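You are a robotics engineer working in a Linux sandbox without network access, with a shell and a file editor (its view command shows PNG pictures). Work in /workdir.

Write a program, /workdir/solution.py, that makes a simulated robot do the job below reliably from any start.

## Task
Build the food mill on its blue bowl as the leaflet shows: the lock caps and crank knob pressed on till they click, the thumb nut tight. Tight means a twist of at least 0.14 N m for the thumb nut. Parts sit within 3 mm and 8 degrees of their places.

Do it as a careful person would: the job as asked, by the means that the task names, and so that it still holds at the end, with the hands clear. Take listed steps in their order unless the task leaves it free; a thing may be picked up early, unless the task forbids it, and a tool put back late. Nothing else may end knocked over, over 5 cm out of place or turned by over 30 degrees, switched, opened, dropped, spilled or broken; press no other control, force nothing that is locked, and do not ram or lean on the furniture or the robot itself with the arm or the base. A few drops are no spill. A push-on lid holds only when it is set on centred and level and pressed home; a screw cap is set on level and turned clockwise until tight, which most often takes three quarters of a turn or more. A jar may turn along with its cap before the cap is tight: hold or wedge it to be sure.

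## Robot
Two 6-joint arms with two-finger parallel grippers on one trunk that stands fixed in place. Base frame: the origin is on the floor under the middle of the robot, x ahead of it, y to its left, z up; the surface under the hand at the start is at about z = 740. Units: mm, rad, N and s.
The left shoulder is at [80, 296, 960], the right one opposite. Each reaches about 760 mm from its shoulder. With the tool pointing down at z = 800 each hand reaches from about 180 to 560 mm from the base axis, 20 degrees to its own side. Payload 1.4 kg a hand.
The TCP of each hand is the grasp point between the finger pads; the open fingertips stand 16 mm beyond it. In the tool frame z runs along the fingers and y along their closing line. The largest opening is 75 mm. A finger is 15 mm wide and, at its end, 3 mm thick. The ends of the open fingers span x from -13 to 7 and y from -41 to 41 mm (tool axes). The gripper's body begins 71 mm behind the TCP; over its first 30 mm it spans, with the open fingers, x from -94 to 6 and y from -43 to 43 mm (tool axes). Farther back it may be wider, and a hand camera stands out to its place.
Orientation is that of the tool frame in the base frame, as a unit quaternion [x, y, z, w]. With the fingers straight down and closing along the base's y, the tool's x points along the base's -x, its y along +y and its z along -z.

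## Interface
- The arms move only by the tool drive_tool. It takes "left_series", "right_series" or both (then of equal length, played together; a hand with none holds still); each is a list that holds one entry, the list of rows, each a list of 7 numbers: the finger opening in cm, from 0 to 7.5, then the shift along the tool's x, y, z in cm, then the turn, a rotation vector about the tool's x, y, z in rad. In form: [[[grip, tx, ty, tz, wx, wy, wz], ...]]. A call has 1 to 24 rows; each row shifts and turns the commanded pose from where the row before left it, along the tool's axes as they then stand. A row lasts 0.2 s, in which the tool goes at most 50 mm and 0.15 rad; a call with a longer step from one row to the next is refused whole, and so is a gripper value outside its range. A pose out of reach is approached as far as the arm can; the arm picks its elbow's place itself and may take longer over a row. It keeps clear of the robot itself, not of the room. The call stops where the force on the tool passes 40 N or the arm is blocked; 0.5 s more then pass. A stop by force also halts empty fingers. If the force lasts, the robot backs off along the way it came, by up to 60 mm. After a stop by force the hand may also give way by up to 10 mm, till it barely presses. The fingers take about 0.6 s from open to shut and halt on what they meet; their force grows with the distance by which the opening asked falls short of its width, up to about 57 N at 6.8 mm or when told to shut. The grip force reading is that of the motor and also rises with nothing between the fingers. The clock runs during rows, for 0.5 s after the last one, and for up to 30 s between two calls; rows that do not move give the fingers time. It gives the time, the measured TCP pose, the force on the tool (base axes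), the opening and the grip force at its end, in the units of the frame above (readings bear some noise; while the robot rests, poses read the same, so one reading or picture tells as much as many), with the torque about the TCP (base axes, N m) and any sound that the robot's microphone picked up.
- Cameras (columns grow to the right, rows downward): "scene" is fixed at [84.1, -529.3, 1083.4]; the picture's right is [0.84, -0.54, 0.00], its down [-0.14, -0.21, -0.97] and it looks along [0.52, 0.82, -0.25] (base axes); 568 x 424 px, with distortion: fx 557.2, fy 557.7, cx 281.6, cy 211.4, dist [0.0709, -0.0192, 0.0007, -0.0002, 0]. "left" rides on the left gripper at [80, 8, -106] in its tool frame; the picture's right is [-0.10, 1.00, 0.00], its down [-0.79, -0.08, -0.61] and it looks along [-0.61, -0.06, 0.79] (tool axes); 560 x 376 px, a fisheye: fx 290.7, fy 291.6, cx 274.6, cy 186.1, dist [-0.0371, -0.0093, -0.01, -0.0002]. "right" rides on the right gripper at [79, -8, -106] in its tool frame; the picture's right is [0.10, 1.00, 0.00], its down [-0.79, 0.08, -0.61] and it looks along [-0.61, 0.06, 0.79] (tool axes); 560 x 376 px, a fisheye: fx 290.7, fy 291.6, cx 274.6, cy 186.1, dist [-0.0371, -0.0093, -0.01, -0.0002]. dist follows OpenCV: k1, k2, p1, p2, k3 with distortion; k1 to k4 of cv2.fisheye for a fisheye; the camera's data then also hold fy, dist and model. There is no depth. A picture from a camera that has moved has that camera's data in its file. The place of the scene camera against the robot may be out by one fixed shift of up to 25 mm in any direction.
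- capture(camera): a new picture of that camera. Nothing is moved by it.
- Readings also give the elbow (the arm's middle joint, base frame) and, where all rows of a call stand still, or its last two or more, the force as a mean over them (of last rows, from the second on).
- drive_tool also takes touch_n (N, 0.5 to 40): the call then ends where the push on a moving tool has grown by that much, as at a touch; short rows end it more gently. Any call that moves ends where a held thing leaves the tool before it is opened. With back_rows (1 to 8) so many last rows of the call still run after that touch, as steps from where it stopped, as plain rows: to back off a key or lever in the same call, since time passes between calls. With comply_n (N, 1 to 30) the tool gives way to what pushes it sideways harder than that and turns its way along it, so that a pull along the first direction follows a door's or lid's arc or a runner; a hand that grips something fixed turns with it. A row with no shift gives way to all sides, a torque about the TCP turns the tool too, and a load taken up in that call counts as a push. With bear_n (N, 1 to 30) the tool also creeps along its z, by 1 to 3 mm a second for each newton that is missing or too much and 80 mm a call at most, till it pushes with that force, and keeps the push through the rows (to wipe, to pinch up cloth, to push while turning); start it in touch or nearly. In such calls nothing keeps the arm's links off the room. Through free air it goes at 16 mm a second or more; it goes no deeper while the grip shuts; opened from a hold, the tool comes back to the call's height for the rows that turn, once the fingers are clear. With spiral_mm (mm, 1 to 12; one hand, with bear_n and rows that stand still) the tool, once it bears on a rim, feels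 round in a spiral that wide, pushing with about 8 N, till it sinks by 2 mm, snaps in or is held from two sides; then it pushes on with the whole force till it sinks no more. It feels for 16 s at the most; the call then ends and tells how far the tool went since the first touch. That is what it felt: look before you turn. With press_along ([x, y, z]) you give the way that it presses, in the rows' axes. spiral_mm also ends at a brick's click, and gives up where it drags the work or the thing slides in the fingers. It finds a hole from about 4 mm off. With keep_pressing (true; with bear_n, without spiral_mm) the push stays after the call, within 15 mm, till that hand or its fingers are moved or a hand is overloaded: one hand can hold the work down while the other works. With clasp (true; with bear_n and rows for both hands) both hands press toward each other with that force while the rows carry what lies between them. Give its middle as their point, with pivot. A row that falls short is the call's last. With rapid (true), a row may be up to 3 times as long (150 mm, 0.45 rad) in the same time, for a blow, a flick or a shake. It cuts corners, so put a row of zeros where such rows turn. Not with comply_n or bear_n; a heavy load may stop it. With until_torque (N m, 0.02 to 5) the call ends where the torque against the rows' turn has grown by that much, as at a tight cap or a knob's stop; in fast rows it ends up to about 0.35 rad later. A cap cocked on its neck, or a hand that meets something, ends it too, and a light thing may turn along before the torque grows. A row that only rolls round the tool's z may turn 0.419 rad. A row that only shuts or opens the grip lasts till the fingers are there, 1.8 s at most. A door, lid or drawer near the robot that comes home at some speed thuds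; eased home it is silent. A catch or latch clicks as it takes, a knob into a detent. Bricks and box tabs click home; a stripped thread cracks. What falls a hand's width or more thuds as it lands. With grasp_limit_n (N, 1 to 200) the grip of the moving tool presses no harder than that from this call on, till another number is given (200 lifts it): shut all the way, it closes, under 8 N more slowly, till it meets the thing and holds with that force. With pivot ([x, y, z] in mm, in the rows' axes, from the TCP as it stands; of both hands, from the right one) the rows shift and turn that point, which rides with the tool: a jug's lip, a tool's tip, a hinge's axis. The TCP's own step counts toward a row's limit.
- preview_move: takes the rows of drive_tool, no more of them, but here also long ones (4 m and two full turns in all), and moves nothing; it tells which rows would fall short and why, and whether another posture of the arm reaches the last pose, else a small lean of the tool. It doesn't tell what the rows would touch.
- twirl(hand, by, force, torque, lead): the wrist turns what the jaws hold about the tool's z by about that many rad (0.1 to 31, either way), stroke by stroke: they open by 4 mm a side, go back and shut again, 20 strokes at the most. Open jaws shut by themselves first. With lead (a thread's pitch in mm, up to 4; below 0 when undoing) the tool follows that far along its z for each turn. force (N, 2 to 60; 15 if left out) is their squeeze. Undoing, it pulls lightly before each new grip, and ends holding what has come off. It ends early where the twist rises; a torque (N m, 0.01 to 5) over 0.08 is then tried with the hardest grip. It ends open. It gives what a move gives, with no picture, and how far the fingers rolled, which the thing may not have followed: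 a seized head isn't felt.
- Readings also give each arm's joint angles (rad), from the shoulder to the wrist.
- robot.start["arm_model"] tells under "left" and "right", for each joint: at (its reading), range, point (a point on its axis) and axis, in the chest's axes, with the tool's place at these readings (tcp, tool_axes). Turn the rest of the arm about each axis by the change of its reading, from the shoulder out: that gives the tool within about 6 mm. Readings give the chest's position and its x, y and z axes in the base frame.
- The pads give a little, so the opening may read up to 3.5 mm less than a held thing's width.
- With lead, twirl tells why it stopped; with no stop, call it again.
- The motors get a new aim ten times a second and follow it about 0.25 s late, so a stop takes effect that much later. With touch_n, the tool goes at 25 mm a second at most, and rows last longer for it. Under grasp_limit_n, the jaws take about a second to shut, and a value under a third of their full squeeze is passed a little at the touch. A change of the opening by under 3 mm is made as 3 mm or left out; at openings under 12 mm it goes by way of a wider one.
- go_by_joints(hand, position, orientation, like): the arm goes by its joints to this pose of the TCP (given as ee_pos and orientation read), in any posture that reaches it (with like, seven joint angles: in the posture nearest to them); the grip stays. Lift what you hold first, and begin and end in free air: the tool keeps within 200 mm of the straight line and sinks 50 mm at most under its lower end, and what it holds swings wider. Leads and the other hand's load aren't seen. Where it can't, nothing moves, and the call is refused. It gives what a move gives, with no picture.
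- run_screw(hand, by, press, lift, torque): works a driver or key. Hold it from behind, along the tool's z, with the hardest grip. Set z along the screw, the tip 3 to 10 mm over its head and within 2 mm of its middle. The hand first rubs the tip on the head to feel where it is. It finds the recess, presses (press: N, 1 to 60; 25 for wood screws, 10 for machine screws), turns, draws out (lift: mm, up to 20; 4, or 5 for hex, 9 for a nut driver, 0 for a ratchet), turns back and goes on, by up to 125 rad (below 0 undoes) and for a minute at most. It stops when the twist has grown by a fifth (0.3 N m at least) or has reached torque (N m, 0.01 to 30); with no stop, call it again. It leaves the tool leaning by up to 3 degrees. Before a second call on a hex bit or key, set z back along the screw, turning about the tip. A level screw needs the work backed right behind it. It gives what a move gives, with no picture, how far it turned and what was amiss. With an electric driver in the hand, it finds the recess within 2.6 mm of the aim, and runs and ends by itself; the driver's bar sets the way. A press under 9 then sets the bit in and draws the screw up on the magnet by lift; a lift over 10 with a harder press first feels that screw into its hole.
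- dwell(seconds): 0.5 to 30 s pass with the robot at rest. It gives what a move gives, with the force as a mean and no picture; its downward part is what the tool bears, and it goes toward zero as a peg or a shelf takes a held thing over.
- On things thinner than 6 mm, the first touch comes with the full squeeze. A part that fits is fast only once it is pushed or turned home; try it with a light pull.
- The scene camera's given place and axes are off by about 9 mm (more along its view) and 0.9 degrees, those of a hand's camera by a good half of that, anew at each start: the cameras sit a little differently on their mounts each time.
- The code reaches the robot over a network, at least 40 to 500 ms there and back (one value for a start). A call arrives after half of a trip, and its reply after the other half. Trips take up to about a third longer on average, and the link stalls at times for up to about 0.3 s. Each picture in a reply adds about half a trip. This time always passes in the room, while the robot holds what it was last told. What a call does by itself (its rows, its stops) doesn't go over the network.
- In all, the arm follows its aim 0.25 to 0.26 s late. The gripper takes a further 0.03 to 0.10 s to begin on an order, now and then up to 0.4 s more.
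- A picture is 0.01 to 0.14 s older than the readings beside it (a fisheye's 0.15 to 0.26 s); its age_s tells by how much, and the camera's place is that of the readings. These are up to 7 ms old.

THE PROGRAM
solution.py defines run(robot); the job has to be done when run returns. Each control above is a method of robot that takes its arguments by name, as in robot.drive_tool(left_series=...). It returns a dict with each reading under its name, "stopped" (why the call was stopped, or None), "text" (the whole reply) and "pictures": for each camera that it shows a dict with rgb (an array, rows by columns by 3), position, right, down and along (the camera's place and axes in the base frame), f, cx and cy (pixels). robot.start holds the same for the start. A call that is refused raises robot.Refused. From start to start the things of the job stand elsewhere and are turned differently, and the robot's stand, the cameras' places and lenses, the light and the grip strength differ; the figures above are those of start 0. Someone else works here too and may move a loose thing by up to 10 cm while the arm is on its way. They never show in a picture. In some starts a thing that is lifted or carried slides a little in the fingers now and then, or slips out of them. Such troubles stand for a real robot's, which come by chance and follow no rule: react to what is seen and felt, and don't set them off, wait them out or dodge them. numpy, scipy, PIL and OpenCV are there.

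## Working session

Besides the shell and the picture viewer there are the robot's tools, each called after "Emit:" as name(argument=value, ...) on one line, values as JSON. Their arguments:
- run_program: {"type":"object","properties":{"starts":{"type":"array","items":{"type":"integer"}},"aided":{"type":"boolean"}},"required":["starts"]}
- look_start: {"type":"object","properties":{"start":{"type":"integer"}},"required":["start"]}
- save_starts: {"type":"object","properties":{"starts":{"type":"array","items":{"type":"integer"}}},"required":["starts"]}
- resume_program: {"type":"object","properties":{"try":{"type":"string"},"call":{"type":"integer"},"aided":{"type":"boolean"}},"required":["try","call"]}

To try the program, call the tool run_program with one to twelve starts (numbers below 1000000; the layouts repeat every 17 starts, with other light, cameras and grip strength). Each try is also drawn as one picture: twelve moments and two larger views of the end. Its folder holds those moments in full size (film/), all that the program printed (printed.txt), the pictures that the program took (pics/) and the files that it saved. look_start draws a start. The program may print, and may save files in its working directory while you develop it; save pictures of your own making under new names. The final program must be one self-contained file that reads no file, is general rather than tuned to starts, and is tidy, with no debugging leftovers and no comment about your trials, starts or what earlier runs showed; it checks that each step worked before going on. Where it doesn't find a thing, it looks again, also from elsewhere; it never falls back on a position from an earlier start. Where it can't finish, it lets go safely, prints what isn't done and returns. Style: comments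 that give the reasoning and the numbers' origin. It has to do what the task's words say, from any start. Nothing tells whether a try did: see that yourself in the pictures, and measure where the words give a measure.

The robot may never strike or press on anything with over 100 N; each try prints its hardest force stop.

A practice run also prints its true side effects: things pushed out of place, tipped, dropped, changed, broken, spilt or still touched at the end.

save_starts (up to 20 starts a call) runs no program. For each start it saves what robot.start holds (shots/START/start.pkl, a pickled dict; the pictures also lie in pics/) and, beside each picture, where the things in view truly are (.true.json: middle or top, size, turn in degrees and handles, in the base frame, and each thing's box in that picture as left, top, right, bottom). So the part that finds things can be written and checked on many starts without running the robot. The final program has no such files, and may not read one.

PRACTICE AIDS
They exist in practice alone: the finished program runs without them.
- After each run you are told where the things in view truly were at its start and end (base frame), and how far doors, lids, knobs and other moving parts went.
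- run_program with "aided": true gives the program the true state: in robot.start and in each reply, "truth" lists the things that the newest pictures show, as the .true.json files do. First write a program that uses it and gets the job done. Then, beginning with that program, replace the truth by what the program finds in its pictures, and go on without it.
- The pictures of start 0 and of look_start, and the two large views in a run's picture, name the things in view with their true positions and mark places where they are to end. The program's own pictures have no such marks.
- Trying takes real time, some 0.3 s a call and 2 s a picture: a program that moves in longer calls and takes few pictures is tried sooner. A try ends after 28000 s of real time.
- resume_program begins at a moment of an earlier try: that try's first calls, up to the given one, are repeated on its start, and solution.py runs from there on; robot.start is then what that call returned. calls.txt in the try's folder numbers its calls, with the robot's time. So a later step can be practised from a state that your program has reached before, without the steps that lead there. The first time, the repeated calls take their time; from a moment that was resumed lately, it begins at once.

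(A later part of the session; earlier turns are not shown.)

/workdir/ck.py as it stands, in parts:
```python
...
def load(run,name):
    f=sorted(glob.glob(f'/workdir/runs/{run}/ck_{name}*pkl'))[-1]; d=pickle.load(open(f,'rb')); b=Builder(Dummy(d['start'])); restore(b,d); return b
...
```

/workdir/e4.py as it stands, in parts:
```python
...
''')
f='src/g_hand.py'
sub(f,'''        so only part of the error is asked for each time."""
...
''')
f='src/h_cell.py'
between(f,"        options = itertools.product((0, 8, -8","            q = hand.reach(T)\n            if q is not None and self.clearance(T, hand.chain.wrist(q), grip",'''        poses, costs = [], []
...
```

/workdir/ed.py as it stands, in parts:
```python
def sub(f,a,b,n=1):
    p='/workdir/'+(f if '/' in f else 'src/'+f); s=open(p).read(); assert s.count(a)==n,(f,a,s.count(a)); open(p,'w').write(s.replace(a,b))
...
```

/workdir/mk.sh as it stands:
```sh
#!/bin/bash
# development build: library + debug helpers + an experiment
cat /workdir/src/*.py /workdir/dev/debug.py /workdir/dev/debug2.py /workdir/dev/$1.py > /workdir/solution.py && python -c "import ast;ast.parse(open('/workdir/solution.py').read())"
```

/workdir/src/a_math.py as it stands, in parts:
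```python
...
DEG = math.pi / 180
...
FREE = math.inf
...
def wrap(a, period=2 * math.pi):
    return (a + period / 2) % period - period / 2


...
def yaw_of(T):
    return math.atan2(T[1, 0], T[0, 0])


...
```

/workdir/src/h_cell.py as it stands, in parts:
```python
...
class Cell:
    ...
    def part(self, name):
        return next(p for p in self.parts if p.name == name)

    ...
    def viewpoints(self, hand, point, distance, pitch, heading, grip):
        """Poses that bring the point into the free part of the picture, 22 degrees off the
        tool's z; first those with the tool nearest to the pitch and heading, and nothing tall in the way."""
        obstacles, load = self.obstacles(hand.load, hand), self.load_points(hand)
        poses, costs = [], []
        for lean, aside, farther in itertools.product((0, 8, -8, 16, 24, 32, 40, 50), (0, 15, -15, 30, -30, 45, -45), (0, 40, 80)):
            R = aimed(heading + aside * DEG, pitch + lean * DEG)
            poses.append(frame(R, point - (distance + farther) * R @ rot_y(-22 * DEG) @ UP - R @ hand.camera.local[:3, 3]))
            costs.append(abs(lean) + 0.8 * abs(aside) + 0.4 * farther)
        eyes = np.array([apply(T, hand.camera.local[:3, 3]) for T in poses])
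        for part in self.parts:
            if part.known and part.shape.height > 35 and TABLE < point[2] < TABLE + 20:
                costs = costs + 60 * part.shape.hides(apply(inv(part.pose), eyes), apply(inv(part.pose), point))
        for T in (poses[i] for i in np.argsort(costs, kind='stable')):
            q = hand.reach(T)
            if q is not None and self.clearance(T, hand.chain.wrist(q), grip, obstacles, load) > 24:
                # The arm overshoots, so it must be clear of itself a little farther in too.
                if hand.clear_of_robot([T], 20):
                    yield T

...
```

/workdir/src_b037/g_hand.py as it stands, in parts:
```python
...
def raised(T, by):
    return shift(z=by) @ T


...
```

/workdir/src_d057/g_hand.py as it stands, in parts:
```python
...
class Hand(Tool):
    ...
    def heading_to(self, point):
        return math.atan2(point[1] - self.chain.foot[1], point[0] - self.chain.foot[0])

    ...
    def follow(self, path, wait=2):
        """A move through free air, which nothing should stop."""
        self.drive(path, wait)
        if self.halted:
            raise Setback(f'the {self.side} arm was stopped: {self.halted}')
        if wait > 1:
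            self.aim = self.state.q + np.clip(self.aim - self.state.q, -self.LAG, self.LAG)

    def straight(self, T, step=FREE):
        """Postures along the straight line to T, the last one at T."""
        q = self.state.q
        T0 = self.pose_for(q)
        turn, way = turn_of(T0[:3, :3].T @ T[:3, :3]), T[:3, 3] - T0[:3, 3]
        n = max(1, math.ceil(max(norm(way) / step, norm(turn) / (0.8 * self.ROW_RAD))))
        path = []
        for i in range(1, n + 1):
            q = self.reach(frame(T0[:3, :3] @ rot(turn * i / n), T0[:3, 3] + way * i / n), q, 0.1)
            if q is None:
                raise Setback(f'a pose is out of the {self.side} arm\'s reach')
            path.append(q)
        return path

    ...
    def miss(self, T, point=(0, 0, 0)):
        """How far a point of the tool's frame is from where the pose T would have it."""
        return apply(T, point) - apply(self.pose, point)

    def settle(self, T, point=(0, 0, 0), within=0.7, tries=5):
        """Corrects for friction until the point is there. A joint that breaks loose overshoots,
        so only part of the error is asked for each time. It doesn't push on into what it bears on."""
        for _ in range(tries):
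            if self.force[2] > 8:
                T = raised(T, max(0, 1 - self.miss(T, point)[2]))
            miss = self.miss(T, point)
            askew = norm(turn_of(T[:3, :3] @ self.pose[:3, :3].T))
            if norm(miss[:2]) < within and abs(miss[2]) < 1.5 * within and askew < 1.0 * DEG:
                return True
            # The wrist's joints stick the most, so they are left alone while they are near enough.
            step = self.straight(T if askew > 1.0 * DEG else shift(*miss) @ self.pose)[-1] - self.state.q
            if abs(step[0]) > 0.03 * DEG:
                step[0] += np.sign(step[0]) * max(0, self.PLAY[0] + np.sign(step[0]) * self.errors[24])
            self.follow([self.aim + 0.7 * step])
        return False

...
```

```bash
cd /workdir && python - <<'E'
from ed import *
sub('src/g_hand.py',"""        if wait > 1:
            self.aim =""","""        if wait > 1 and not self.bears():
            self.aim =""")
sub('src/g_hand.py',"""    def straight(self, T, step=FREE):""","""    def bears(self):
        \"\"\"Whether the tool rests on something. At rest in free air, the upward force reads under 2 N.\"\"\"
        return self.force[2] > 4.5

    def straight(self, T, step=FREE):""")
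sub('src/g_hand.py',"""within=0.7, tries=5):
        \"\"\"Corrects for friction until the point is there. A joint that breaks loose overshoots,
        so only part of the error is asked for each time. It doesn't push on into what it bears on.\"\"\"
        for _ in range(tries):
            if self.force[2] > 8:
                T = raised(T, max(0, 1 - self.miss(T, point)[2]))
""","""within=0.7, tries=6):
        \"\"\"Corrects for friction until the point is there. A joint that breaks loose overshoots,
        so only part of the error is asked for each time.\"\"\"
        for _ in range(tries):
            if self.bears():
                # Corrections would only build up and fling the tool when it slips, so it comes off first.
                T = raised(T, max(0, self.SAG * self.force[2] - self.miss(T, point)[2]))
                self.follow(self.straight(T))
                continue
""")
sub('src/h_cell.py',"""        for lean, aside, farther in itertools.product((0, 8, -8, 16, 24, 32, 40, 50), (0, 15, -15, 30, -30, 45, -45), (0, 40, 80)):
""","""        for lean, aside, farther in itertools.product((0, 8, -8, 16, 24, 32, 40, 50), range(-90, 91, 15), (0, 40, 80, 130)):
""")
sub('src/h_cell.py',"""            costs.append(abs(lean) + 0.8 * abs(aside) + 0.4 * farther)
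""","""            costs.append(abs(lean) + 0.8 * abs(aside) + 0.4 * farther + 100 * (abs(aside) > 45 or farther > 80))
""")
E
cat > t107.py <<'E'
from ck import *
b=load('059_start145','9_714'); c=b.cell; p=c.part('crank'); h=c.left
print(p.middle,c.wall)
for aside in (35,-35):
    t=time.time()
    V=list(itertools.islice(c.viewpoints(h,p.middle,190,12*DEG,h.heading_to(p.middle)+aside*DEG,75),5))
    print(aside,time.time()-t,[(T[:3,3].round(),round(math.acos(-T[2,2])/DEG),round(wrap(yaw_of(T)+math.pi-h.heading_to(p.middle))/DEG)) for T in V])
E
cat lib.py | head; timeout 200 python t107.py
```

```text
import os; os.environ["OMP_NUM_THREADS"]=os.environ["OPENBLAS_NUM_THREADS"]="1"
import glob
for _f in sorted(glob.glob('/workdir/src/*.py'))+['/workdir/dev/debug.py']: exec(compile(open(_f).read(),_f,'exec'))
[351.88 346.13 753.  ] 420.0
35 0.17054343223571777 [(array([324., 313., 817.]), 36, 35), (array([309., 299., 848.]), 28, 35), (array([318., 308., 810.]), 44, 35), (array([330., 301., 856.]), 20, 50), (array([334., 307., 817.]), 36, 50)]
-35 0.7737667560577393 [(array([264., 311., 874.]), 28, 10), (array([301., 307., 848.]), 28, 25), (array([327., 311., 817.]), 36, 40), (array([291., 300., 885.]), 20, 25), (array([341., 314., 822.]), 28, 55)]
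```

```bash
cd /workdir && sed -i 's/range(-90, 91, 15), (0, 40, 80, 130)/range(90, -91, -15), (0, 40, 80, 130)/' src/h_cell.py && ./show.sh 059_start148 150 | sed -n '/== spring/,/== collar/p' | head -50
```

```text
[227] == spring
[230]  pick left pitch 22 spring est [463.9 241.5 750. ] y-6 t0.0 z740.1 true [465 242 750] y162 t0 z740
[232] SETBACK the spring is not where it was seen
[232] WITHDRAW left None False
[236] WITHDRAW right None False
[240] == spring
[246]  mill hop [561 148 830] y179 t0 z784
[246] SEARCH spring
[253]  find True spring est [506.6 296.9 749.9] y0 t0.0 z740.0 true [511 298 750] y153 t0 z740
[259]  pick left pitch 22 spring est [507.  296.4 749.9] y-3 t0.0 z740.0 true [511 298 750] y153 t0 z740
[269]  picked left open 14.9 slid [-1.1 -0.2 -0.3 -0.7  3.   0. ]
[318]  lower spring -> 46.1 at [-0.5 -0.5 43.2] F [ 0.06  0.12 10.03]
[319]   !! ['the left tool went since the first touch: [1.5, -1.4, 0.3]']
[319]  feel spring -> 45.2 at [ 0.7 -2.8 43.7] F [-2.05  0.58  6.16]
[346]  lower spring -> 45.3 at [-0.2 -0.1 42.9] F [-3.65  1.1   8.65]
[347]   !! ['the left tool went since the first touch: [-1.5, 0.0, -0.2]']
[347]  feel spring -> 45.4 at [-1.2  1.  43.9] F [-2.32  1.16  6.37]
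[385]  lower spring -> 45.2 at [ 0.2  0.3 43.8] F [-1.77  0.5   4.29]
[386]   !! ['the left tool went since the first touch: [-1.2, 3.6, -0.4]']
[386]  feel spring -> 43.5 at [-0.1  5.3 42. ] F [-2.05  0.76  6.04]
[407]  lower spring -> 46.3 at [-0.5 -0.7 42.4] F [-0.16 -0.02 13.47]
[408]   !! ['the left tool went since the first touch: [4.6, 0.4, 1.1]']
[408]  feel spring -> 45.8 at [ 3.6 -1.6 44.3] F [-2.    0.49  6.33]
[450]  lower spring -> 46.3 at [-0.9  0.2 43. ] F [ 0.29  0.08 11.77]
[451]   !! ['the left tool went since the first touch: [4.7, 2.8, 0.9]']
[451]  feel spring -> 45.2 at [ 3.3  0.6 43.7] F [-1.9   0.64  6.37]
[488]  lower spring -> 45.2 at [-1.3 -0.4 43.9] F [1.84 0.36 5.24]
[489]   !! ['the left tool went since the first touch: [-1.1, 2.8, -0.2]']
[489]  feel spring -> 43.9 at [-1.5  4.1 42.4] F [-2.18  0.98  6.07]
[489] SETBACK the spring catches 44 mm over its seat
[489] WITHDRAW left spring False
[501]  lower spring -> 2.9 at [-0.1 -1.5 -0.5] F [-7.05 -0.37 12.25]
[504] WITHDRAW right None False
[508] == spring
[514]  mill hop [564 146 830] y179 t0 z784
[514] SEARCH spring
[521]  find True spring est [509.  294.3 749.9] y1 t0.0 z740.0 true [513 296 750] y147 t0 z740
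[528]  pick left pitch 28 spring est [509.3 296.  749.9] y-1 t0.1 z740.0 true [513 296 750] y147 t0 z740
[539]  picked left open 14.5 slid [ 0.2 -0.3  1.3 -0.3  1.7 -0.1]
[544]   SURPRISE r rotor
[549]   SURPRISE r rotor
[581]  lower spring -> 55.4 at [ 2.5  0.6 52.6] F [-0.59  1.09  9.28]
[582]   !! ['the left tool went since the first touch: [6.5, 2.6, 1.4]']
[582]  feel spring -> 55.3 at [ 8.6  1.5 53.8] F [-2.18  0.64  6.28]
[609]  lower spring -> 46.5 at [ 1.  -1.4 44.2] F [0.19 0.44 6.67]
[610]   !! ['the left tool went since the first touch: [-2.2, -2.3, -0.4]']
[610]  feel spring -> 45.1 at [-1.  -2.5 43.6] F [-2.27  1.68  6.37]
[624]  lower spring -> 45.9 at [-0.5  0.2 44.2] F [ 1.87 -0.35  4.02]
[625]   !! ['the left tool went since the first touch: [-3.5, 2.7, -44.5]']
[625]  feel spring -> 0.0 at [-4.3  2.4 -1.5] F [-1.3   1.12  5.24]
```

```bash
cd /workdir && for p in hopper disc rotor spring collar bridge cap crank nut knob; do echo -n "$p: "; for d in runs/044_* runs/048_* runs/058_* runs/059_*; do echo -n "$(grep -c " lower $p .*" $d/trace.txt) "; done; echo; done; grep -h -E "(lower|feel) spring" runs/04[48]_*/trace.txt runs/05[89]_*/trace.txt | awk '{k=$2" "int(($5+2)/5)*5; c[k]++} END{for(k in c) print k,c[k]}' | sort -k1,1 -k2n
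```

```text
hopper: 1 1 1 1 1 1 1 1 1 1 1 1 1 1 1 1 1 1 1 1 1 1 1 1 1 1 1 1 1 1 1 1 1 1 1 1 1 1 1 1 1 1 1 1 1 1 1 1 
disc: 4 2 2 2 2 2 2 2 2 2 2 1 1 2 2 2 2 2 2 2 2 2 2 2 2 2 2 2 1 1 1 2 2 2 3 2 2 2 2 2 2 2 2 2 2 1 1 2 
rotor: 0 1 1 1 1 1 1 1 1 1 1 1 1 1 1 1 3 1 1 1 1 0 1 1 1 1 1 1 1 1 1 1 1 2 1 2 1 1 1 1 1 1 1 2 1 1 1 1 
spring: 0 2 2 1 1 1 1 2 1 1 1 1 2 2 1 2 1 1 2 1 1 0 1 1 2 1 1 2 2 2 2 2 3 1 1 1 1 1 1 1 1 1 10 1 1 1 2 2 
collar: 0 1 1 1 1 1 1 1 1 1 1 1 1 1 1 1 1 1 1 1 1 0 1 1 1 1 1 1 1 1 1 1 1 1 1 1 1 1 1 1 1 1 1 1 1 1 1 1 
bridge: 0 1 2 1 1 2 1 1 2 1 1 1 1 1 2 2 2 2 1 2 1 0 2 1 1 2 1 1 2 1 2 3 2 2 1 1 2 1 1 2 1 1 2 1 2 1 1 1 
cap: 0 2 2 2 2 2 2 2 2 2 3 2 2 2 2 2 2 3 2 2 2 0 1 2 2 2 2 3 2 2 2 2 2 2 2 2 2 2 2 2 2 2 2 2 3 2 2 4 
crank: 0 1 1 1 1 1 1 1 1 1 1 1 1 2 0 1 1 1 1 1 1 0 0 1 1 1 1 1 1 1 2 1 1 1 1 1 1 1 1 1 1 1 1 1 1 1 1 2 
nut: 0 1 1 1 1 0 1 1 1 1 1 1 1 1 0 1 1 1 1 1 1 0 0 1 1 1 1 1 1 1 1 1 1 1 1 1 1 1 1 0 1 1 1 1 1 1 1 1 
knob: 0 1 2 2 2 0 2 2 1 1 1 2 2 1 0 2 2 2 1 2 2 0 0 2 2 1 1 1 2 4 1 1 2 2 2 1 2 2 2 0 1 2 1 1 1 2 2 1 
feel 0 19
feel 5 2
feel 10 3
feel 20 3
feel 25 4
feel 30 2
feel 35 1
feel 40 1
feel 45 8
feel 55 1
lower 0 28
lower 10 1
lower 20 1
lower 25 2
lower 30 3
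lower 40 1
lower 45 34
lower 55 2
```

```bash
cd /workdir && cp -r src src_d060 && ./mk.sh full && rm -rf runs/044_*
```

```text
(no output)
```

Emit:
run_program(starts=[154,155,156,157,158,159,160,161,162,163,164,165], aided=true)

```text
start 154: the program ran to its end; ended at 1627 s after 1475 calls; force stops 0; side effects: none; picture: runs/060_start154/film.png
truly, at the start (base frame, mm): mill bowl middle [517.0, 151.0, 771.0], turned -95.0 degrees; mill hopper middle [565.0, 402.0, 786.0], turned 151.0 degrees; sieve disc middle [661.0, -114.0, 754.0], turned 120.0 degrees; mill rotor middle [565.0, -28.0, 790.0], turned -34.0 degrees; rotor spring middle [371.0, 309.0, 750.0], turned 60.0 degrees; spring collar middle [420.0, 287.0, 745.0], turned -24.0 degrees; mill bridge middle [427.0, -142.0, 745.0], turned 49.0 degrees; mill crank middle [360.0, 448.0, 753.0], turned -118.0 degrees; lock cap middle [476.0, 21.0, 748.0], turned 60.0 degrees; lock cap middle [336.0, 255.0, 748.0], turned 20.0 degrees; thumb nut middle [386.0, -106.0, 751.0], turned -135.0 degrees; crank knob middle [358.0, 53.0, 751.0], turned 75.0 degrees; red tin lid middle [359.0, -271.0, 746.0], turned -91.0 degrees; annatto tin middle [444.0, -272.0, 764.0], turned -91.0 degrees; orange tin lid middle [358.0, -351.0, 746.0], turned -91.0 degrees; thyme tin middle [443.0, -352.0, 764.0], turned -91.0 degrees
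truly, at the end (base frame, mm): mill bowl middle [518.0, 149.0, 771.0], turned -96.0 degrees; mill hopper middle [518.0, 149.0, 830.0], turned 147.0 degrees; sieve disc middle [519.0, 149.0, 801.0], turned 175.0 degrees; mill rotor middle [520.0, 149.0, 840.0], turned -58.0 degrees; mill bridge middle [519.0, 149.0, 860.0], turned -33.0 degrees; mill crank middle [507.0, 169.0, 881.0], turned 120.0 degrees; lock cap middle [457.0, 189.0, 873.0], turned 70.0 degrees; lock cap middle [580.0, 109.0, 873.0], turned 16.0 degrees; thumb nut middle [520.0, 149.0, 890.0], turned -123.0 degrees; crank knob middle [495.0, 190.0, 890.0], turned 165.0 degrees; green tin lid middle [356.0, -431.0, 746.0], turned -91.0 degrees; orange tin lid middle [358.0, -351.0, 746.0], turned -91.0 degrees; chili tin middle [441.0, -432.0, 764.0], turned -91.0 degrees; thyme tin middle [443.0, -352.0, 764.0], turned -91.0 degrees; red tin lid middle [359.0, -271.0, 746.0], turned -91.0 degrees; annatto tin middle [444.0, -272.0, 764.0], turned -91.0 degrees
Setback: the disc is not where it was seen.
The food mill is built.

start 155: the program ran to its end; ended at 1997 s after 1473 calls; force stops 0; side effects: none; picture: runs/060_start155/film.png
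truly, at the start (base frame, mm): mill bowl middle [560.0, 146.0, 771.0], turned -91.0 degrees; mill hopper middle [589.0, 351.0, 786.0], turned -79.0 degrees; sieve disc middle [653.0, -117.0, 754.0], turned -83.0 degrees; mill rotor middle [598.0, 11.0, 790.0], turned -51.0 degrees; rotor spring middle [368.0, 372.0, 750.0], turned -2.0 degrees; spring collar middle [459.0, 418.0, 745.0], turned -98.0 degrees; mill bridge middle [492.0, -75.0, 745.0], turned -120.0 degrees; mill crank middle [473.0, 244.0, 753.0], turned 38.0 degrees; lock cap middle [326.0, -90.0, 748.0], turned -162.0 degrees; lock cap middle [584.0, -70.0, 748.0], turned -166.0 degrees; thumb nut middle [526.0, -172.0, 751.0], turned -27.0 degrees; crank knob middle [404.0, 297.0, 751.0], turned 10.0 degrees; red tin lid middle [359.0, -271.0, 746.0], turned -91.0 degrees; annatto tin middle [444.0, -272.0, 764.0], turned -91.0 degrees; orange tin lid middle [358.0, -351.0, 746.0], turned -91.0 degrees; thyme tin middle [443.0, -352.0, 764.0], turned -91.0 degrees
truly, at the end (base frame, mm): mill bowl middle [566.0, 147.0, 771.0], turned -94.0 degrees; mill hopper middle [565.0, 148.0, 830.0], turned 172.0 degrees; sieve disc middle [566.0, 148.0, 801.0], turned -32.0 degrees; mill rotor middle [567.0, 149.0, 840.0], turned 160.0 degrees; rotor spring middle [566.0, 148.0, 834.0], turned -164.0 degrees; spring collar middle [567.0, 148.0, 849.0], turned 76.0 degrees; mill bridge middle [566.0, 148.0, 860.0], turned -8.0 degrees; mill crank middle [548.0, 134.0, 881.0], turned -143.0 degrees; lock cap middle [493.0, 158.0, 873.0], turned -137.0 degrees; lock cap middle [638.0, 137.0, 873.0], turned -157.0 degrees; thumb nut middle [567.0, 149.0, 890.0], turned -142.0 degrees; crank knob middle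 [528.0, 119.0, 890.0], turned 164.0 degrees; green tin lid middle [356.0, -431.0, 746.0], turned -91.0 degrees; orange tin lid middle [358.0, -351.0, 746.0], turned -91.0 degrees; chili tin middle [441.0, -432.0, 764.0], turned -91.0 degrees; thyme tin middle [443.0, -352.0, 764.0], turned -91.0 degrees
Setback: the left arm was stopped: stopped in row 11 (left hand): the held thing left the tool; the commanded pose is now the measured one.
The food mill is built.

start 156: the program ran to its end; ended at 1202 s after 1140 calls; force stops 0; side effects: none; picture: runs/060_start156/film.png
truly, at the start (base frame, mm): mill bowl middle [527.0, 228.0, 771.0], turned 48.0 degrees; mill hopper middle [628.0, 386.0, 786.0], turned -13.0 degrees; sieve disc middle [715.0, -166.0, 754.0], turned -44.0 degrees; mill rotor middle [639.0, -33.0, 790.0], turned -86.0 degrees; rotor spring middle [440.0, 148.0, 750.0], turned 22.0 degrees; spring collar middle [395.0, 298.0, 745.0], turned -112.0 degrees; mill bridge middle [444.0, -101.0, 745.0], turned 52.0 degrees; mill crank middle [435.0, 378.0, 753.0], turned 120.0 degrees; lock cap middle [442.0, -175.0, 748.0], turned -172.0 degrees; lock cap middle [425.0, 200.0, 748.0], turned -131.0 degrees; thumb nut middle [456.0, 59.0, 751.0], turned -114.0 degrees; crank knob middle [536.0, -6.0, 751.0], turned -46.0 degrees; red tin lid middle [430.0, -271.0, 746.0], turned -91.0 degrees; annatto tin middle [515.0, -272.0, 764.0], turned -91.0 degrees; orange tin lid middle [428.0, -351.0, 746.0], turned -91.0 degrees; thyme tin middle [513.0, -352.0, 764.0], turned -91.0 degrees
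truly, at the end (base frame, mm): mill bowl middle [528.0, 220.0, 771.0], turned 53.0 degrees; mill hopper middle [528.0, 220.0, 830.0], turned -6.0 degrees; sieve disc middle [528.0, 220.0, 801.0], turned -63.0 degrees; mill rotor middle [528.0, 220.0, 840.0], turned -65.0 degrees; rotor spring middle [529.0, 220.0, 834.0], turned 67.0 degrees; spring collar middle [529.0, 220.0, 849.0], turned -146.0 degrees; mill bridge middle [529.0, 220.0, 860.0], turned 174.0 degrees; mill crank middle [435.0, 378.0, 753.0], turned 120.0 degrees; lock cap middle [601.0, 212.0, 873.0], turned -130.0 degrees; lock cap middle [475.0, 224.0, 873.0], turned -152.0 degrees; thumb nut middle [456.0, 59.0, 751.0], turned -114.0 degrees; crank knob middle [536.0, -6.0, 751.0], turned -46.0 degrees; green tin lid middle [427.0, -431.0, 746.0], turned -91.0 degrees; orange tin lid middle [428.0, -351.0, 746.0], turned -91.0 degrees; red tin lid middle [430.0, -271.0, 746.0], turned -91.0 degrees; chili tin middle [512.0, -432.0, 764.0], turned -91.0 degrees
Setback: the left arm was stopped: stopped in row 8 (left hand): the held thing left the tool; the commanded pose is now the measured one.
Setback: the cap does not click.
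Setback: the cap is not seen on the mill.
Setback: the cap does not click.
Setback: the cap is not seen on the mill.
Not put on: cap, crank, nut, knob.

start 157: the program ran to its end; ended at 1550 s after 1468 calls; force stops 0; side effects: none; picture: runs/060_start157/film.png
truly, at the start (base frame, mm): mill bowl middle [561.0, 209.0, 771.0], turned -68.0 degrees; mill hopper middle [624.0, 386.0, 786.0], turned -79.0 degrees; sieve disc middle [636.0, -104.0, 754.0], turned 42.0 degrees; mill rotor middle [495.0, -54.0, 790.0], turned -135.0 degrees; rotor spring middle [502.0, 317.0, 750.0], turned 2.0 degrees; spring collar middle [494.0, 79.0, 745.0], turned -9.0 degrees; mill bridge middle [404.0, -101.0, 745.0], turned 138.0 degrees; mill crank middle [410.0, 323.0, 753.0], turned -44.0 degrees; lock cap middle [415.0, 51.0, 748.0], turned -160.0 degrees; lock cap middle [558.0, -2.0, 748.0], turned -54.0 degrees; thumb nut middle [465.0, 137.0, 751.0], turned -6.0 degrees; crank knob middle [512.0, 28.0, 751.0], turned 144.0 degrees; red tin lid middle [394.0, -235.0, 746.0], turned -91.0 degrees; annatto tin middle [479.0, -237.0, 764.0], turned -91.0 degrees; orange tin lid middle [393.0, -315.0, 746.0], turned -91.0 degrees; thyme tin middle [478.0, -317.0, 764.0], turned -91.0 degrees
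truly, at the end (base frame, mm): mill bowl middle [568.0, 206.0, 771.0], turned -65.0 degrees; mill hopper middle [568.0, 205.0, 830.0], turned -23.0 degrees; sieve disc middle [567.0, 205.0, 801.0], turned 75.0 degrees; mill rotor middle [568.0, 205.0, 840.0], turned 161.0 degrees; mill bridge middle [567.0, 205.0, 860.0], turned 157.0 degrees; mill crank middle [549.0, 190.0, 881.0], turned -142.0 degrees; lock cap middle [635.0, 177.0, 873.0], turned -141.0 degrees; lock cap middle [500.0, 233.0, 873.0], turned -28.0 degrees; thumb nut middle [568.0, 205.0, 890.0], turned -80.0 degrees; crank knob middle [530.0, 175.0, 890.0], turned -170.0 degrees; green tin lid middle [392.0, -395.0, 746.0], turned -91.0 degrees; orange tin lid middle [393.0, -315.0, 746.0], turned -91.0 degrees; chili tin middle [477.0, -397.0, 764.0], turned -91.0 degrees; thyme tin middle [478.0, -317.0, 764.0], turned -91.0 degrees; red tin lid middle [394.0, -235.0, 746.0], turned -91.0 degrees; spacer tube middle [388.0, -615.0, 765.0], turned -91.0 degrees
The food mill is built.

start 158: the program ran to its end; ended at 1573 s after 1505 calls; force stops 0; side effects: none; picture: runs/060_start158/film.png
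truly, at the start (base frame, mm): mill bowl middle [539.0, 165.0, 771.0], turned -91.0 degrees; mill hopper middle [480.0, 399.0, 786.0], turned -154.0 degrees; sieve disc middle [656.0, -142.0, 754.0], turned 159.0 degrees; mill rotor middle [609.0, 1.0, 790.0], turned -47.0 degrees; rotor spring middle [398.0, 203.0, 750.0], turned 82.0 degrees; spring collar middle [324.0, 353.0, 745.0], turned 41.0 degrees; mill bridge middle [451.0, -49.0, 745.0], turned -106.0 degrees; mill crank middle [350.0, 283.0, 753.0], turned 42.0 degrees; lock cap middle [365.0, 111.0, 748.0], turned -169.0 degrees; lock cap middle [348.0, -31.0, 748.0], turned -107.0 degrees; thumb nut middle [357.0, -118.0, 751.0], turned -101.0 degrees; crank knob middle [334.0, 78.0, 751.0], turned 105.0 degrees; red tin lid middle [359.0, -271.0, 746.0], turned -91.0 degrees; annatto tin middle [444.0, -272.0, 764.0], turned -91.0 degrees; orange tin lid middle [358.0, -351.0, 746.0], turned -91.0 degrees; thyme tin middle [443.0, -352.0, 764.0], turned -91.0 degrees
truly, at the end (base frame, mm): mill bowl middle [540.0, 164.0, 771.0], turned -92.0 degrees; mill hopper middle [540.0, 165.0, 830.0], turned 163.0 degrees; sieve disc middle [541.0, 166.0, 801.0], turned -159.0 degrees; mill rotor middle [542.0, 166.0, 840.0], turned 156.0 degrees; rotor spring middle [541.0, 166.0, 834.0], turned -71.0 degrees; mill bridge middle [541.0, 166.0, 860.0], turned -17.0 degrees; mill crank middle [523.0, 151.0, 881.0], turned -142.0 degrees; lock cap middle [470.0, 187.0, 873.0], turned 177.0 degrees; lock cap middle [610.0, 144.0, 873.0], turned -77.0 degrees; thumb nut middle [542.0, 166.0, 890.0], turned 137.0 degrees; crank knob middle [504.0, 136.0, 890.0], turned 170.0 degrees; green tin lid middle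 [356.0, -431.0, 746.0], turned -91.0 degrees; orange tin lid middle [358.0, -351.0, 746.0], turned -91.0 degrees; chili tin middle [441.0, -432.0, 764.0], turned -91.0 degrees; thyme tin middle [443.0, -352.0, 764.0], turned -91.0 degrees; red tin lid middle [359.0, -271.0, 746.0], turned -91.0 degrees
The food mill is built.

start 159: the program ran to its end; ended at 2206 s after 1627 calls; force stops 0; side effects: none; picture: runs/060_start159/film.png
truly, at the start (base frame, mm): mill bowl middle [533.0, 149.0, 771.0], turned -98.0 degrees; mill hopper middle [609.0, 393.0, 786.0], turned 26.0 degrees; sieve disc middle [615.0, -153.0, 754.0], turned 49.0 degrees; mill rotor middle [632.0, -22.0, 790.0], turned -49.0 degrees; rotor spring middle [451.0, 306.0, 750.0], turned 145.0 degrees; spring collar middle [372.0, 106.0, 745.0], turned -70.0 degrees; mill bridge middle [461.0, -33.0, 745.0], turned -93.0 degrees; mill crank middle [381.0, 242.0, 753.0], turned 179.0 degrees; lock cap middle [486.0, -138.0, 748.0], turned 135.0 degrees; lock cap middle [516.0, -162.0, 748.0], turned -57.0 degrees; thumb nut middle [490.0, -200.0, 751.0], turned -153.0 degrees; crank knob middle [372.0, 38.0, 751.0], turned -61.0 degrees; red tin lid middle [359.0, -271.0, 746.0], turned -91.0 degrees; annatto tin middle [444.0, -272.0, 764.0], turned -91.0 degrees; orange tin lid middle [358.0, -351.0, 746.0], turned -91.0 degrees; thyme tin middle [443.0, -352.0, 764.0], turned -91.0 degrees
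truly, at the end (base frame, mm): mill bowl middle [536.0, 149.0, 771.0], turned -100.0 degrees; mill hopper middle [535.0, 149.0, 830.0], turned -12.0 degrees; sieve disc middle [536.0, 149.0, 801.0], turned 86.0 degrees; mill rotor middle [536.0, 149.0, 840.0], turned 46.0 degrees; rotor spring middle [536.0, 149.0, 834.0], turned -155.0 degrees; spring collar middle [536.0, 149.0, 849.0], turned 36.0 degrees; mill bridge middle [535.0, 149.0, 860.0], turned 168.0 degrees; mill crank middle [520.0, 131.0, 881.0], turned -134.0 degrees; lock cap middle [463.0, 163.0, 873.0], turned 156.0 degrees; lock cap middle [606.0, 134.0, 873.0], turned -40.0 degrees; thumb nut middle [536.0, 149.0, 890.0], turned -26.0 degrees; crank knob middle [503.0, 113.0, 890.0], turned 155.0 degrees; green tin lid middle [356.0, -431.0, 746.0], turned -91.0 degrees; orange tin lid middle [358.0, -351.0, 746.0], turned -91.0 degrees; chili tin middle [441.0, -432.0, 764.0], turned -91.0 degrees; thyme tin middle [443.0, -352.0, 764.0], turned -91.0 degrees
Setback: the rotor can't be made out in the fingers.
While clearing the left hand: the rotor can't be made out in the fingers.
The food mill is built.

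start 160: the program ran to its end; ended at 2299 s after 1510 calls; force stops 0; side effects: none; picture: runs/060_start160/film.png
truly, at the start (base frame, mm): mill bowl middle [488.0, 225.0, 771.0], turned -104.0 degrees; mill hopper middle [547.0, 453.0, 786.0], turned 45.0 degrees; sieve disc middle [574.0, -87.0, 754.0], turned 67.0 degrees; mill rotor middle [528.0, 81.0, 790.0], turned -51.0 degrees; rotor spring middle [313.0, 345.0, 750.0], turned -172.0 degrees; spring collar middle [399.0, 399.0, 745.0], turned -108.0 degrees; mill bridge middle [410.0, 3.0, 745.0], turned -101.0 degrees; mill crank middle [420.0, 349.0, 753.0], turned 55.0 degrees; lock cap middle [477.0, -100.0, 748.0], turned 41.0 degrees; lock cap middle [262.0, 109.0, 748.0], turned 75.0 degrees; thumb nut middle [345.0, 111.0, 751.0], turned 18.0 degrees; crank knob middle [390.0, 483.0, 751.0], turned -162.0 degrees; chili tin middle [371.0, -361.0, 764.0], turned -91.0 degrees; green tin lid middle [286.0, -360.0, 746.0], turned -91.0 degrees; thyme tin middle [372.0, -281.0, 764.0], turned -91.0 degrees; orange tin lid middle [287.0, -280.0, 746.0], turned -91.0 degrees
truly, at the end (base frame, mm): mill bowl middle [487.0, 227.0, 771.0], turned -105.0 degrees; mill hopper middle [487.0, 228.0, 830.0], turned 4.0 degrees; sieve disc middle [488.0, 229.0, 801.0], turned 108.0 degrees; mill rotor middle [488.0, 229.0, 840.0], turned 168.0 degrees; rotor spring middle [488.0, 228.0, 834.0], turned 8.0 degrees; spring collar middle [488.0, 228.0, 849.0], turned 69.0 degrees; mill bridge middle [487.0, 228.0, 860.0], turned 4.0 degrees; mill crank middle [472.0, 211.0, 881.0], turned -135.0 degrees; lock cap middle [414.0, 223.0, 873.0], turned 78.0 degrees; lock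 cap middle [560.0, 233.0, 873.0], turned 121.0 degrees; thumb nut middle [488.0, 229.0, 890.0], turned -105.0 degrees; crank knob middle [454.0, 194.0, 890.0], turned -108.0 degrees; chili tin middle [371.0, -361.0, 764.0], turned -91.0 degrees; green tin lid middle [286.0, -360.0, 746.0], turned -91.0 degrees; thyme tin middle [372.0, -281.0, 764.0], turned -91.0 degrees; orange tin lid middle [287.0, -280.0, 746.0], turned -91.0 degrees
Setback: the left arm was stopped: stopped in row 16 (left hand): the held thing left the tool; the commanded pose is now the measured one.
The food mill is built.

start 161: the program ran to its end; ended at 1784 s after 1464 calls; force stops 0; side effects: none; picture: runs/060_start161/film.png
truly, at the start (base frame, mm): mill bowl middle [514.0, 116.0, 771.0], turned -92.0 degrees; mill hopper middle [561.0, 349.0, 786.0], turned -138.0 degrees; sieve disc middle [570.0, -169.0, 754.0], turned 142.0 degrees; mill rotor middle [564.0, -33.0, 790.0], turned -40.0 degrees; rotor spring middle [423.0, -223.0, 750.0], turned 115.0 degrees; spring collar middle [301.0, -192.0, 745.0], turned 59.0 degrees; mill bridge middle [399.0, -77.0, 745.0], turned 37.0 degrees; mill crank middle [345.0, 335.0, 753.0], turned -126.0 degrees; lock cap middle [474.0, 242.0, 748.0], turned -11.0 degrees; lock cap middle [305.0, 142.0, 748.0], turned -88.0 degrees; thumb nut middle [343.0, 16.0, 751.0], turned 59.0 degrees; crank knob middle [387.0, 216.0, 751.0], turned -70.0 degrees; red tin lid middle [324.0, -306.0, 746.0], turned -91.0 degrees; annatto tin middle [409.0, -307.0, 764.0], turned -91.0 degrees; orange tin lid middle [322.0, -386.0, 746.0], turned -91.0 degrees; thyme tin middle [407.0, -387.0, 764.0], turned -91.0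 degrees
truly, at the end (base frame, mm): mill bowl middle [516.0, 120.0, 771.0], turned -96.0 degrees; mill hopper middle [516.0, 120.0, 830.0], turned 170.0 degrees; sieve disc middle [517.0, 120.0, 801.0], turned 175.0 degrees; mill rotor middle [517.0, 120.0, 840.0], turned 40.0 degrees; rotor spring middle [517.0, 120.0, 834.0], turned -132.0 degrees; spring collar middle [517.0, 120.0, 849.0], turned 174.0 degrees; mill bridge middle [517.0, 120.0, 860.0], turned -10.0 degrees; mill crank middle [500.0, 104.0, 881.0], turned -139.0 degrees; lock cap middle [444.0, 133.0, 873.0], turned -35.0 degrees; lock cap middle [588.0, 106.0, 873.0], turned -69.0 degrees; thumb nut middle [517.0, 120.0, 890.0], turned 165.0 degrees; crank knob middle [481.0, 88.0, 890.0], turned 169.0 degrees; orange tin lid middle [322.0, -386.0, 746.0], turned -91.0 degrees; green tin lid middle [321.0, -466.0, 746.0], turned -91.0 degrees; thyme tin middle [407.0, -387.0, 764.0], turned -91.0 degrees; chili tin middle [406.0, -467.0, 764.0], turned -91.0 degrees
The food mill is built.

start 162: the program ran to its end; ended at 2119 s after 1464 calls; force stops 0; side effects: none; picture: runs/060_start162/film.png
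truly, at the start (base frame, mm): mill bowl middle [490.0, 76.0, 771.0], turned -91.0 degrees; mill hopper middle [518.0, 280.0, 786.0], turned -79.0 degrees; sieve disc middle [587.0, -210.0, 754.0], turned 17.0 degrees; mill rotor middle [350.0, -18.0, 790.0], turned 109.0 degrees; rotor spring middle [518.0, -112.0, 750.0], turned 147.0 degrees; spring collar middle [265.0, 171.0, 745.0], turned 112.0 degrees; mill bridge middle [334.0, -214.0, 745.0], turned 8.0 degrees; mill crank middle [355.0, 346.0, 753.0], turned -139.0 degrees; lock cap middle [338.0, 244.0, 748.0], turned 1.0 degrees; lock cap middle [394.0, -130.0, 748.0], turned -56.0 degrees; thumb nut middle [239.0, -22.0, 751.0], turned 36.0 degrees; crank knob middle [296.0, 93.0, 751.0], turned -89.0 degrees; red tin lid middle [288.0, -341.0, 746.0], turned -91.0 degrees; annatto tin middle [373.0, -343.0, 764.0], turned -91.0 degrees; orange tin lid middle [287.0, -421.0, 746.0], turned -91.0 degrees; thyme tin middle [372.0, -423.0, 764.0], turned -91.0 degrees
truly, at the end (base frame, mm): mill bowl middle [489.0, 76.0, 771.0], turned -92.0 degrees; mill hopper middle [489.0, 76.0, 830.0], turned -45.0 degrees; sieve disc middle [490.0, 75.0, 801.0], turned 93.0 degrees; mill rotor middle [490.0, 75.0, 840.0], turned -149.0 degrees; rotor spring middle [490.0, 75.0, 834.0], turned -120.0 degrees; mill bridge middle [490.0, 75.0, 860.0], turned -45.0 degrees; mill crank middle [471.0, 62.0, 881.0], turned -148.0 degrees; lock cap middle [438.0, 128.0, 873.0], turned -13.0 degrees; lock cap middle [540.0, 24.0, 873.0], turned -26.0 degrees; thumb nut middle [490.0, 75.0, 890.0], turned 167.0 degrees; crank knob middle [450.0, 49.0, 890.0], turned 158.0 degrees; thyme tin middle [372.0, -423.0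, 764.0], turned -91.0 degrees; orange tin lid middle [287.0, -421.0, 746.0], turned -91.0 degrees; annatto tin middle [373.0, -343.0, 764.0], turned -91.0 degrees; red tin lid middle [288.0, -341.0, 746.0], turned -91.0 degrees; chili tin middle [371.0, -503.0, 764.0], turned -91.0 degrees
The food mill is built.

start 163: the program ran to its end; ended at 1787 s after 1715 calls; force stops 0; side effects: none; picture: runs/060_start163/film.png
truly, at the start (base frame, mm): mill bowl middle [464.0, 70.0, 771.0], turned -103.0 degrees; mill hopper middle [518.0, 302.0, 786.0], turned -120.0 degrees; sieve disc middle [607.0, -200.0, 754.0], turned -70.0 degrees; mill rotor middle [528.0, -111.0, 790.0], turned -60.0 degrees; rotor spring middle [421.0, -125.0, 750.0], turned -20.0 degrees; spring collar middle [285.0, 304.0, 745.0], turned 160.0 degrees; mill bridge middle [356.0, -190.0, 745.0], turned -28.0 degrees; mill crank middle [343.0, 289.0, 753.0], turned -139.0 degrees; lock cap middle [302.0, 202.0, 748.0], turned 140.0 degrees; lock cap middle [308.0, 29.0, 748.0], turned 40.0 degrees; thumb nut middle [267.0, 1.0, 751.0], turned -179.0 degrees; crank knob middle [358.0, 225.0, 751.0], turned 55.0 degrees; annatto tin middle [373.0, -343.0, 764.0], turned -91.0 degrees; red tin lid middle [288.0, -341.0, 746.0], turned -91.0 degrees; thyme tin middle [372.0, -423.0, 764.0], turned -91.0 degrees; orange tin lid middle [287.0, -421.0, 746.0], turned -91.0 degrees
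truly, at the end (base frame, mm): mill bowl middle [464.0, 71.0, 771.0], turned -104.0 degrees; mill hopper middle [464.0, 72.0, 830.0], turned 167.0 degrees; mill rotor middle [466.0, 73.0, 840.0], turned 28.0 degrees; rotor spring middle [466.0, 73.0, 834.0], turned 83.0 degrees; spring collar middle [466.0, 72.0, 849.0], turned 143.0 degrees; mill bridge middle [465.0, 73.0, 860.0], turned -13.0 degrees; mill crank middle [443.0, 66.0, 881.0], turned -163.0 degrees; lock cap middle [535.0, 55.0, 873.0], turned 155.0 degrees; thumb nut middle [466.0, 73.0, 890.0], turned -67.0 degrees; crank knob middle [321.0, 82.0, 751.0], turned -120.0 degrees; thyme tin middle [372.0, -423.0, 764.0], turned -91.0 degrees; orange tin lid middle [287.0, -421.0, 746.0], turned -91.0 degrees; annatto tin middle [373.0, -343.0, 764.0], turned -91.0 degrees; red tin lid middle [288.0, -341.0, 746.0], turned -91.0 degrees; chili tin middle [371.0, -503.0, 764.0], turned -91.0 degrees; green tin lid middle [286.0, -501.0, 746.0], turned -91.0 degrees
Setback: the left arm was stopped: stopped in row 4 (left hand): the held thing left the tool; the commanded pose is now the measured one.
Setback: no clear way for the left arm.
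Setback: no clear way for the left arm.
Setback: no clear way for the left arm.
Setback: no clear way for the left arm.
Not put on: knob.

start 164: the program ran to its end; ended at 1589 s after 1517 calls; force stops 0; side effects: none; picture: runs/060_start164/film.png
truly, at the start (base frame, mm): mill bowl middle [538.0, 150.0, 771.0], turned -89.0 degrees; mill hopper middle [586.0, 352.0, 786.0], turned -72.0 degrees; sieve disc middle [640.0, -144.0, 754.0], turned -39.0 degrees; mill rotor middle [603.0, 0.0, 790.0], turned -54.0 degrees; rotor spring middle [453.0, 257.0, 750.0], turned -30.0 degrees; spring collar middle [327.0, 281.0, 745.0], turned -25.0 degrees; mill bridge middle [474.0, -70.0, 745.0], turned 26.0 degrees; mill crank middle [415.0, 304.0, 753.0], turned 59.0 degrees; lock cap middle [389.0, 241.0, 748.0], turned -160.0 degrees; lock cap middle [322.0, 121.0, 748.0], turned -25.0 degrees; thumb nut middle [397.0, 115.0, 751.0], turned 94.0 degrees; crank knob middle [337.0, 66.0, 751.0], turned -65.0 degrees; red tin lid middle [359.0, -271.0, 746.0], turned -91.0 degrees; annatto tin middle [444.0, -272.0, 764.0], turned -91.0 degrees; orange tin lid middle [358.0, -351.0, 746.0], turned -91.0 degrees; thyme tin middle [443.0, -352.0, 764.0], turned -91.0 degrees
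truly, at the end (base frame, mm): mill bowl middle [472.0, 150.0, 771.0], turned -90.0 degrees; mill hopper middle [472.0, 151.0, 830.0], turned -37.0 degrees; sieve disc middle [473.0, 150.0, 801.0], turned -8.0 degrees; mill rotor middle [473.0, 150.0, 840.0], turned 159.0 degrees; rotor spring middle [473.0, 150.0, 834.0], turned -124.0 degrees; spring collar middle [473.0, 150.0, 849.0], turned -178.0 degrees; mill bridge middle [472.0, 150.0, 860.0], turned -37.0 degrees; mill crank middle [455.0, 135.0, 881.0], turned -141.0 degrees; lock cap middle [530.0, 106.0, 873.0], turned -138.0 degrees; lock cap middle [413.0, 195.0, 873.0], turned -17.0 degrees; thumb nut middle [473.0, 150.0, 890.0], turned -70.0 degrees; crank knob middle [436.0, 119.0, 890.0], turned 173.0 degrees; green tin lid middle [356.0, -431.0, 746.0], turned -91.0 degrees; orange tin lid middle [358.0, -351.0, 746.0], turned -91.0 degrees; chili tin middle [441.0, -432.0, 764.0], turned -91.0 degrees; thyme tin middle [443.0, -352.0, 764.0], turned -91.0 degrees
The food mill is built.

start 165: the program ran to its end; ended at 1623 s after 1462 calls; force stops 0; side effects: none; picture: runs/060_start165/film.png
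truly, at the start (base frame, mm): mill bowl middle [560.0, 146.0, 771.0], turned -91.0 degrees; mill hopper middle [549.0, 383.0, 786.0], turned -131.0 degrees; sieve disc middle [657.0, -167.0, 754.0], turned -37.0 degrees; mill rotor middle [376.0, 51.0, 790.0], turned 71.0 degrees; rotor spring middle [465.0, 242.0, 750.0], turned 162.0 degrees; spring collar middle [435.0, 287.0, 745.0], turned -84.0 degrees; mill bridge middle [513.0, -104.0, 745.0], turned -141.0 degrees; mill crank middle [346.0, 402.0, 753.0], turned -108.0 degrees; lock cap middle [412.0, 214.0, 748.0], turned -113.0 degrees; lock cap middle [588.0, 1.0, 748.0], turned -108.0 degrees; thumb nut middle [522.0, 18.0, 751.0], turned 35.0 degrees; crank knob middle [346.0, 324.0, 751.0], turned -122.0 degrees; red tin lid middle [359.0, -271.0, 746.0], turned -91.0 degrees; annatto tin middle [444.0, -272.0, 764.0], turned -91.0 degrees; orange tin lid middle [358.0, -351.0, 746.0], turned -91.0 degrees; thyme tin middle [443.0, -352.0, 764.0], turned -91.0 degrees
truly, at the end (base frame, mm): mill bowl middle [562.0, 146.0, 771.0], turned -92.0 degrees; mill hopper middle [563.0, 146.0, 830.0], turned 175.0 degrees; sieve disc middle [564.0, 147.0, 801.0], turned -4.0 degrees; mill rotor middle [564.0, 147.0, 840.0], turned 161.0 degrees; rotor spring middle [564.0, 146.0, 834.0], turned -176.0 degrees; spring collar middle [564.0, 147.0, 849.0], turned -31.0 degrees; mill bridge middle [563.0, 147.0, 860.0], turned 175.0 degrees; mill crank middle [546.0, 131.0, 881.0], turned -140.0 degrees; lock cap middle [635.0, 139.0, 873.0], turned -117.0 degrees; lock cap middle [490.0, 153.0, 873.0], turned -99.0 degrees; thumb nut middle [564.0, 147.0, 890.0], turned 110.0 degrees; crank knob middle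 [528.0, 115.0, 890.0], turned 172.0 degrees; green tin lid middle [356.0, -431.0, 746.0], turned -91.0 degrees; orange tin lid middle [358.0, -351.0, 746.0], turned -91.0 degrees; chili tin middle [441.0, -432.0, 764.0], turned -91.0 degrees; thyme tin middle [443.0, -352.0, 764.0], turned -91.0 degrees
The food mill is built.
```

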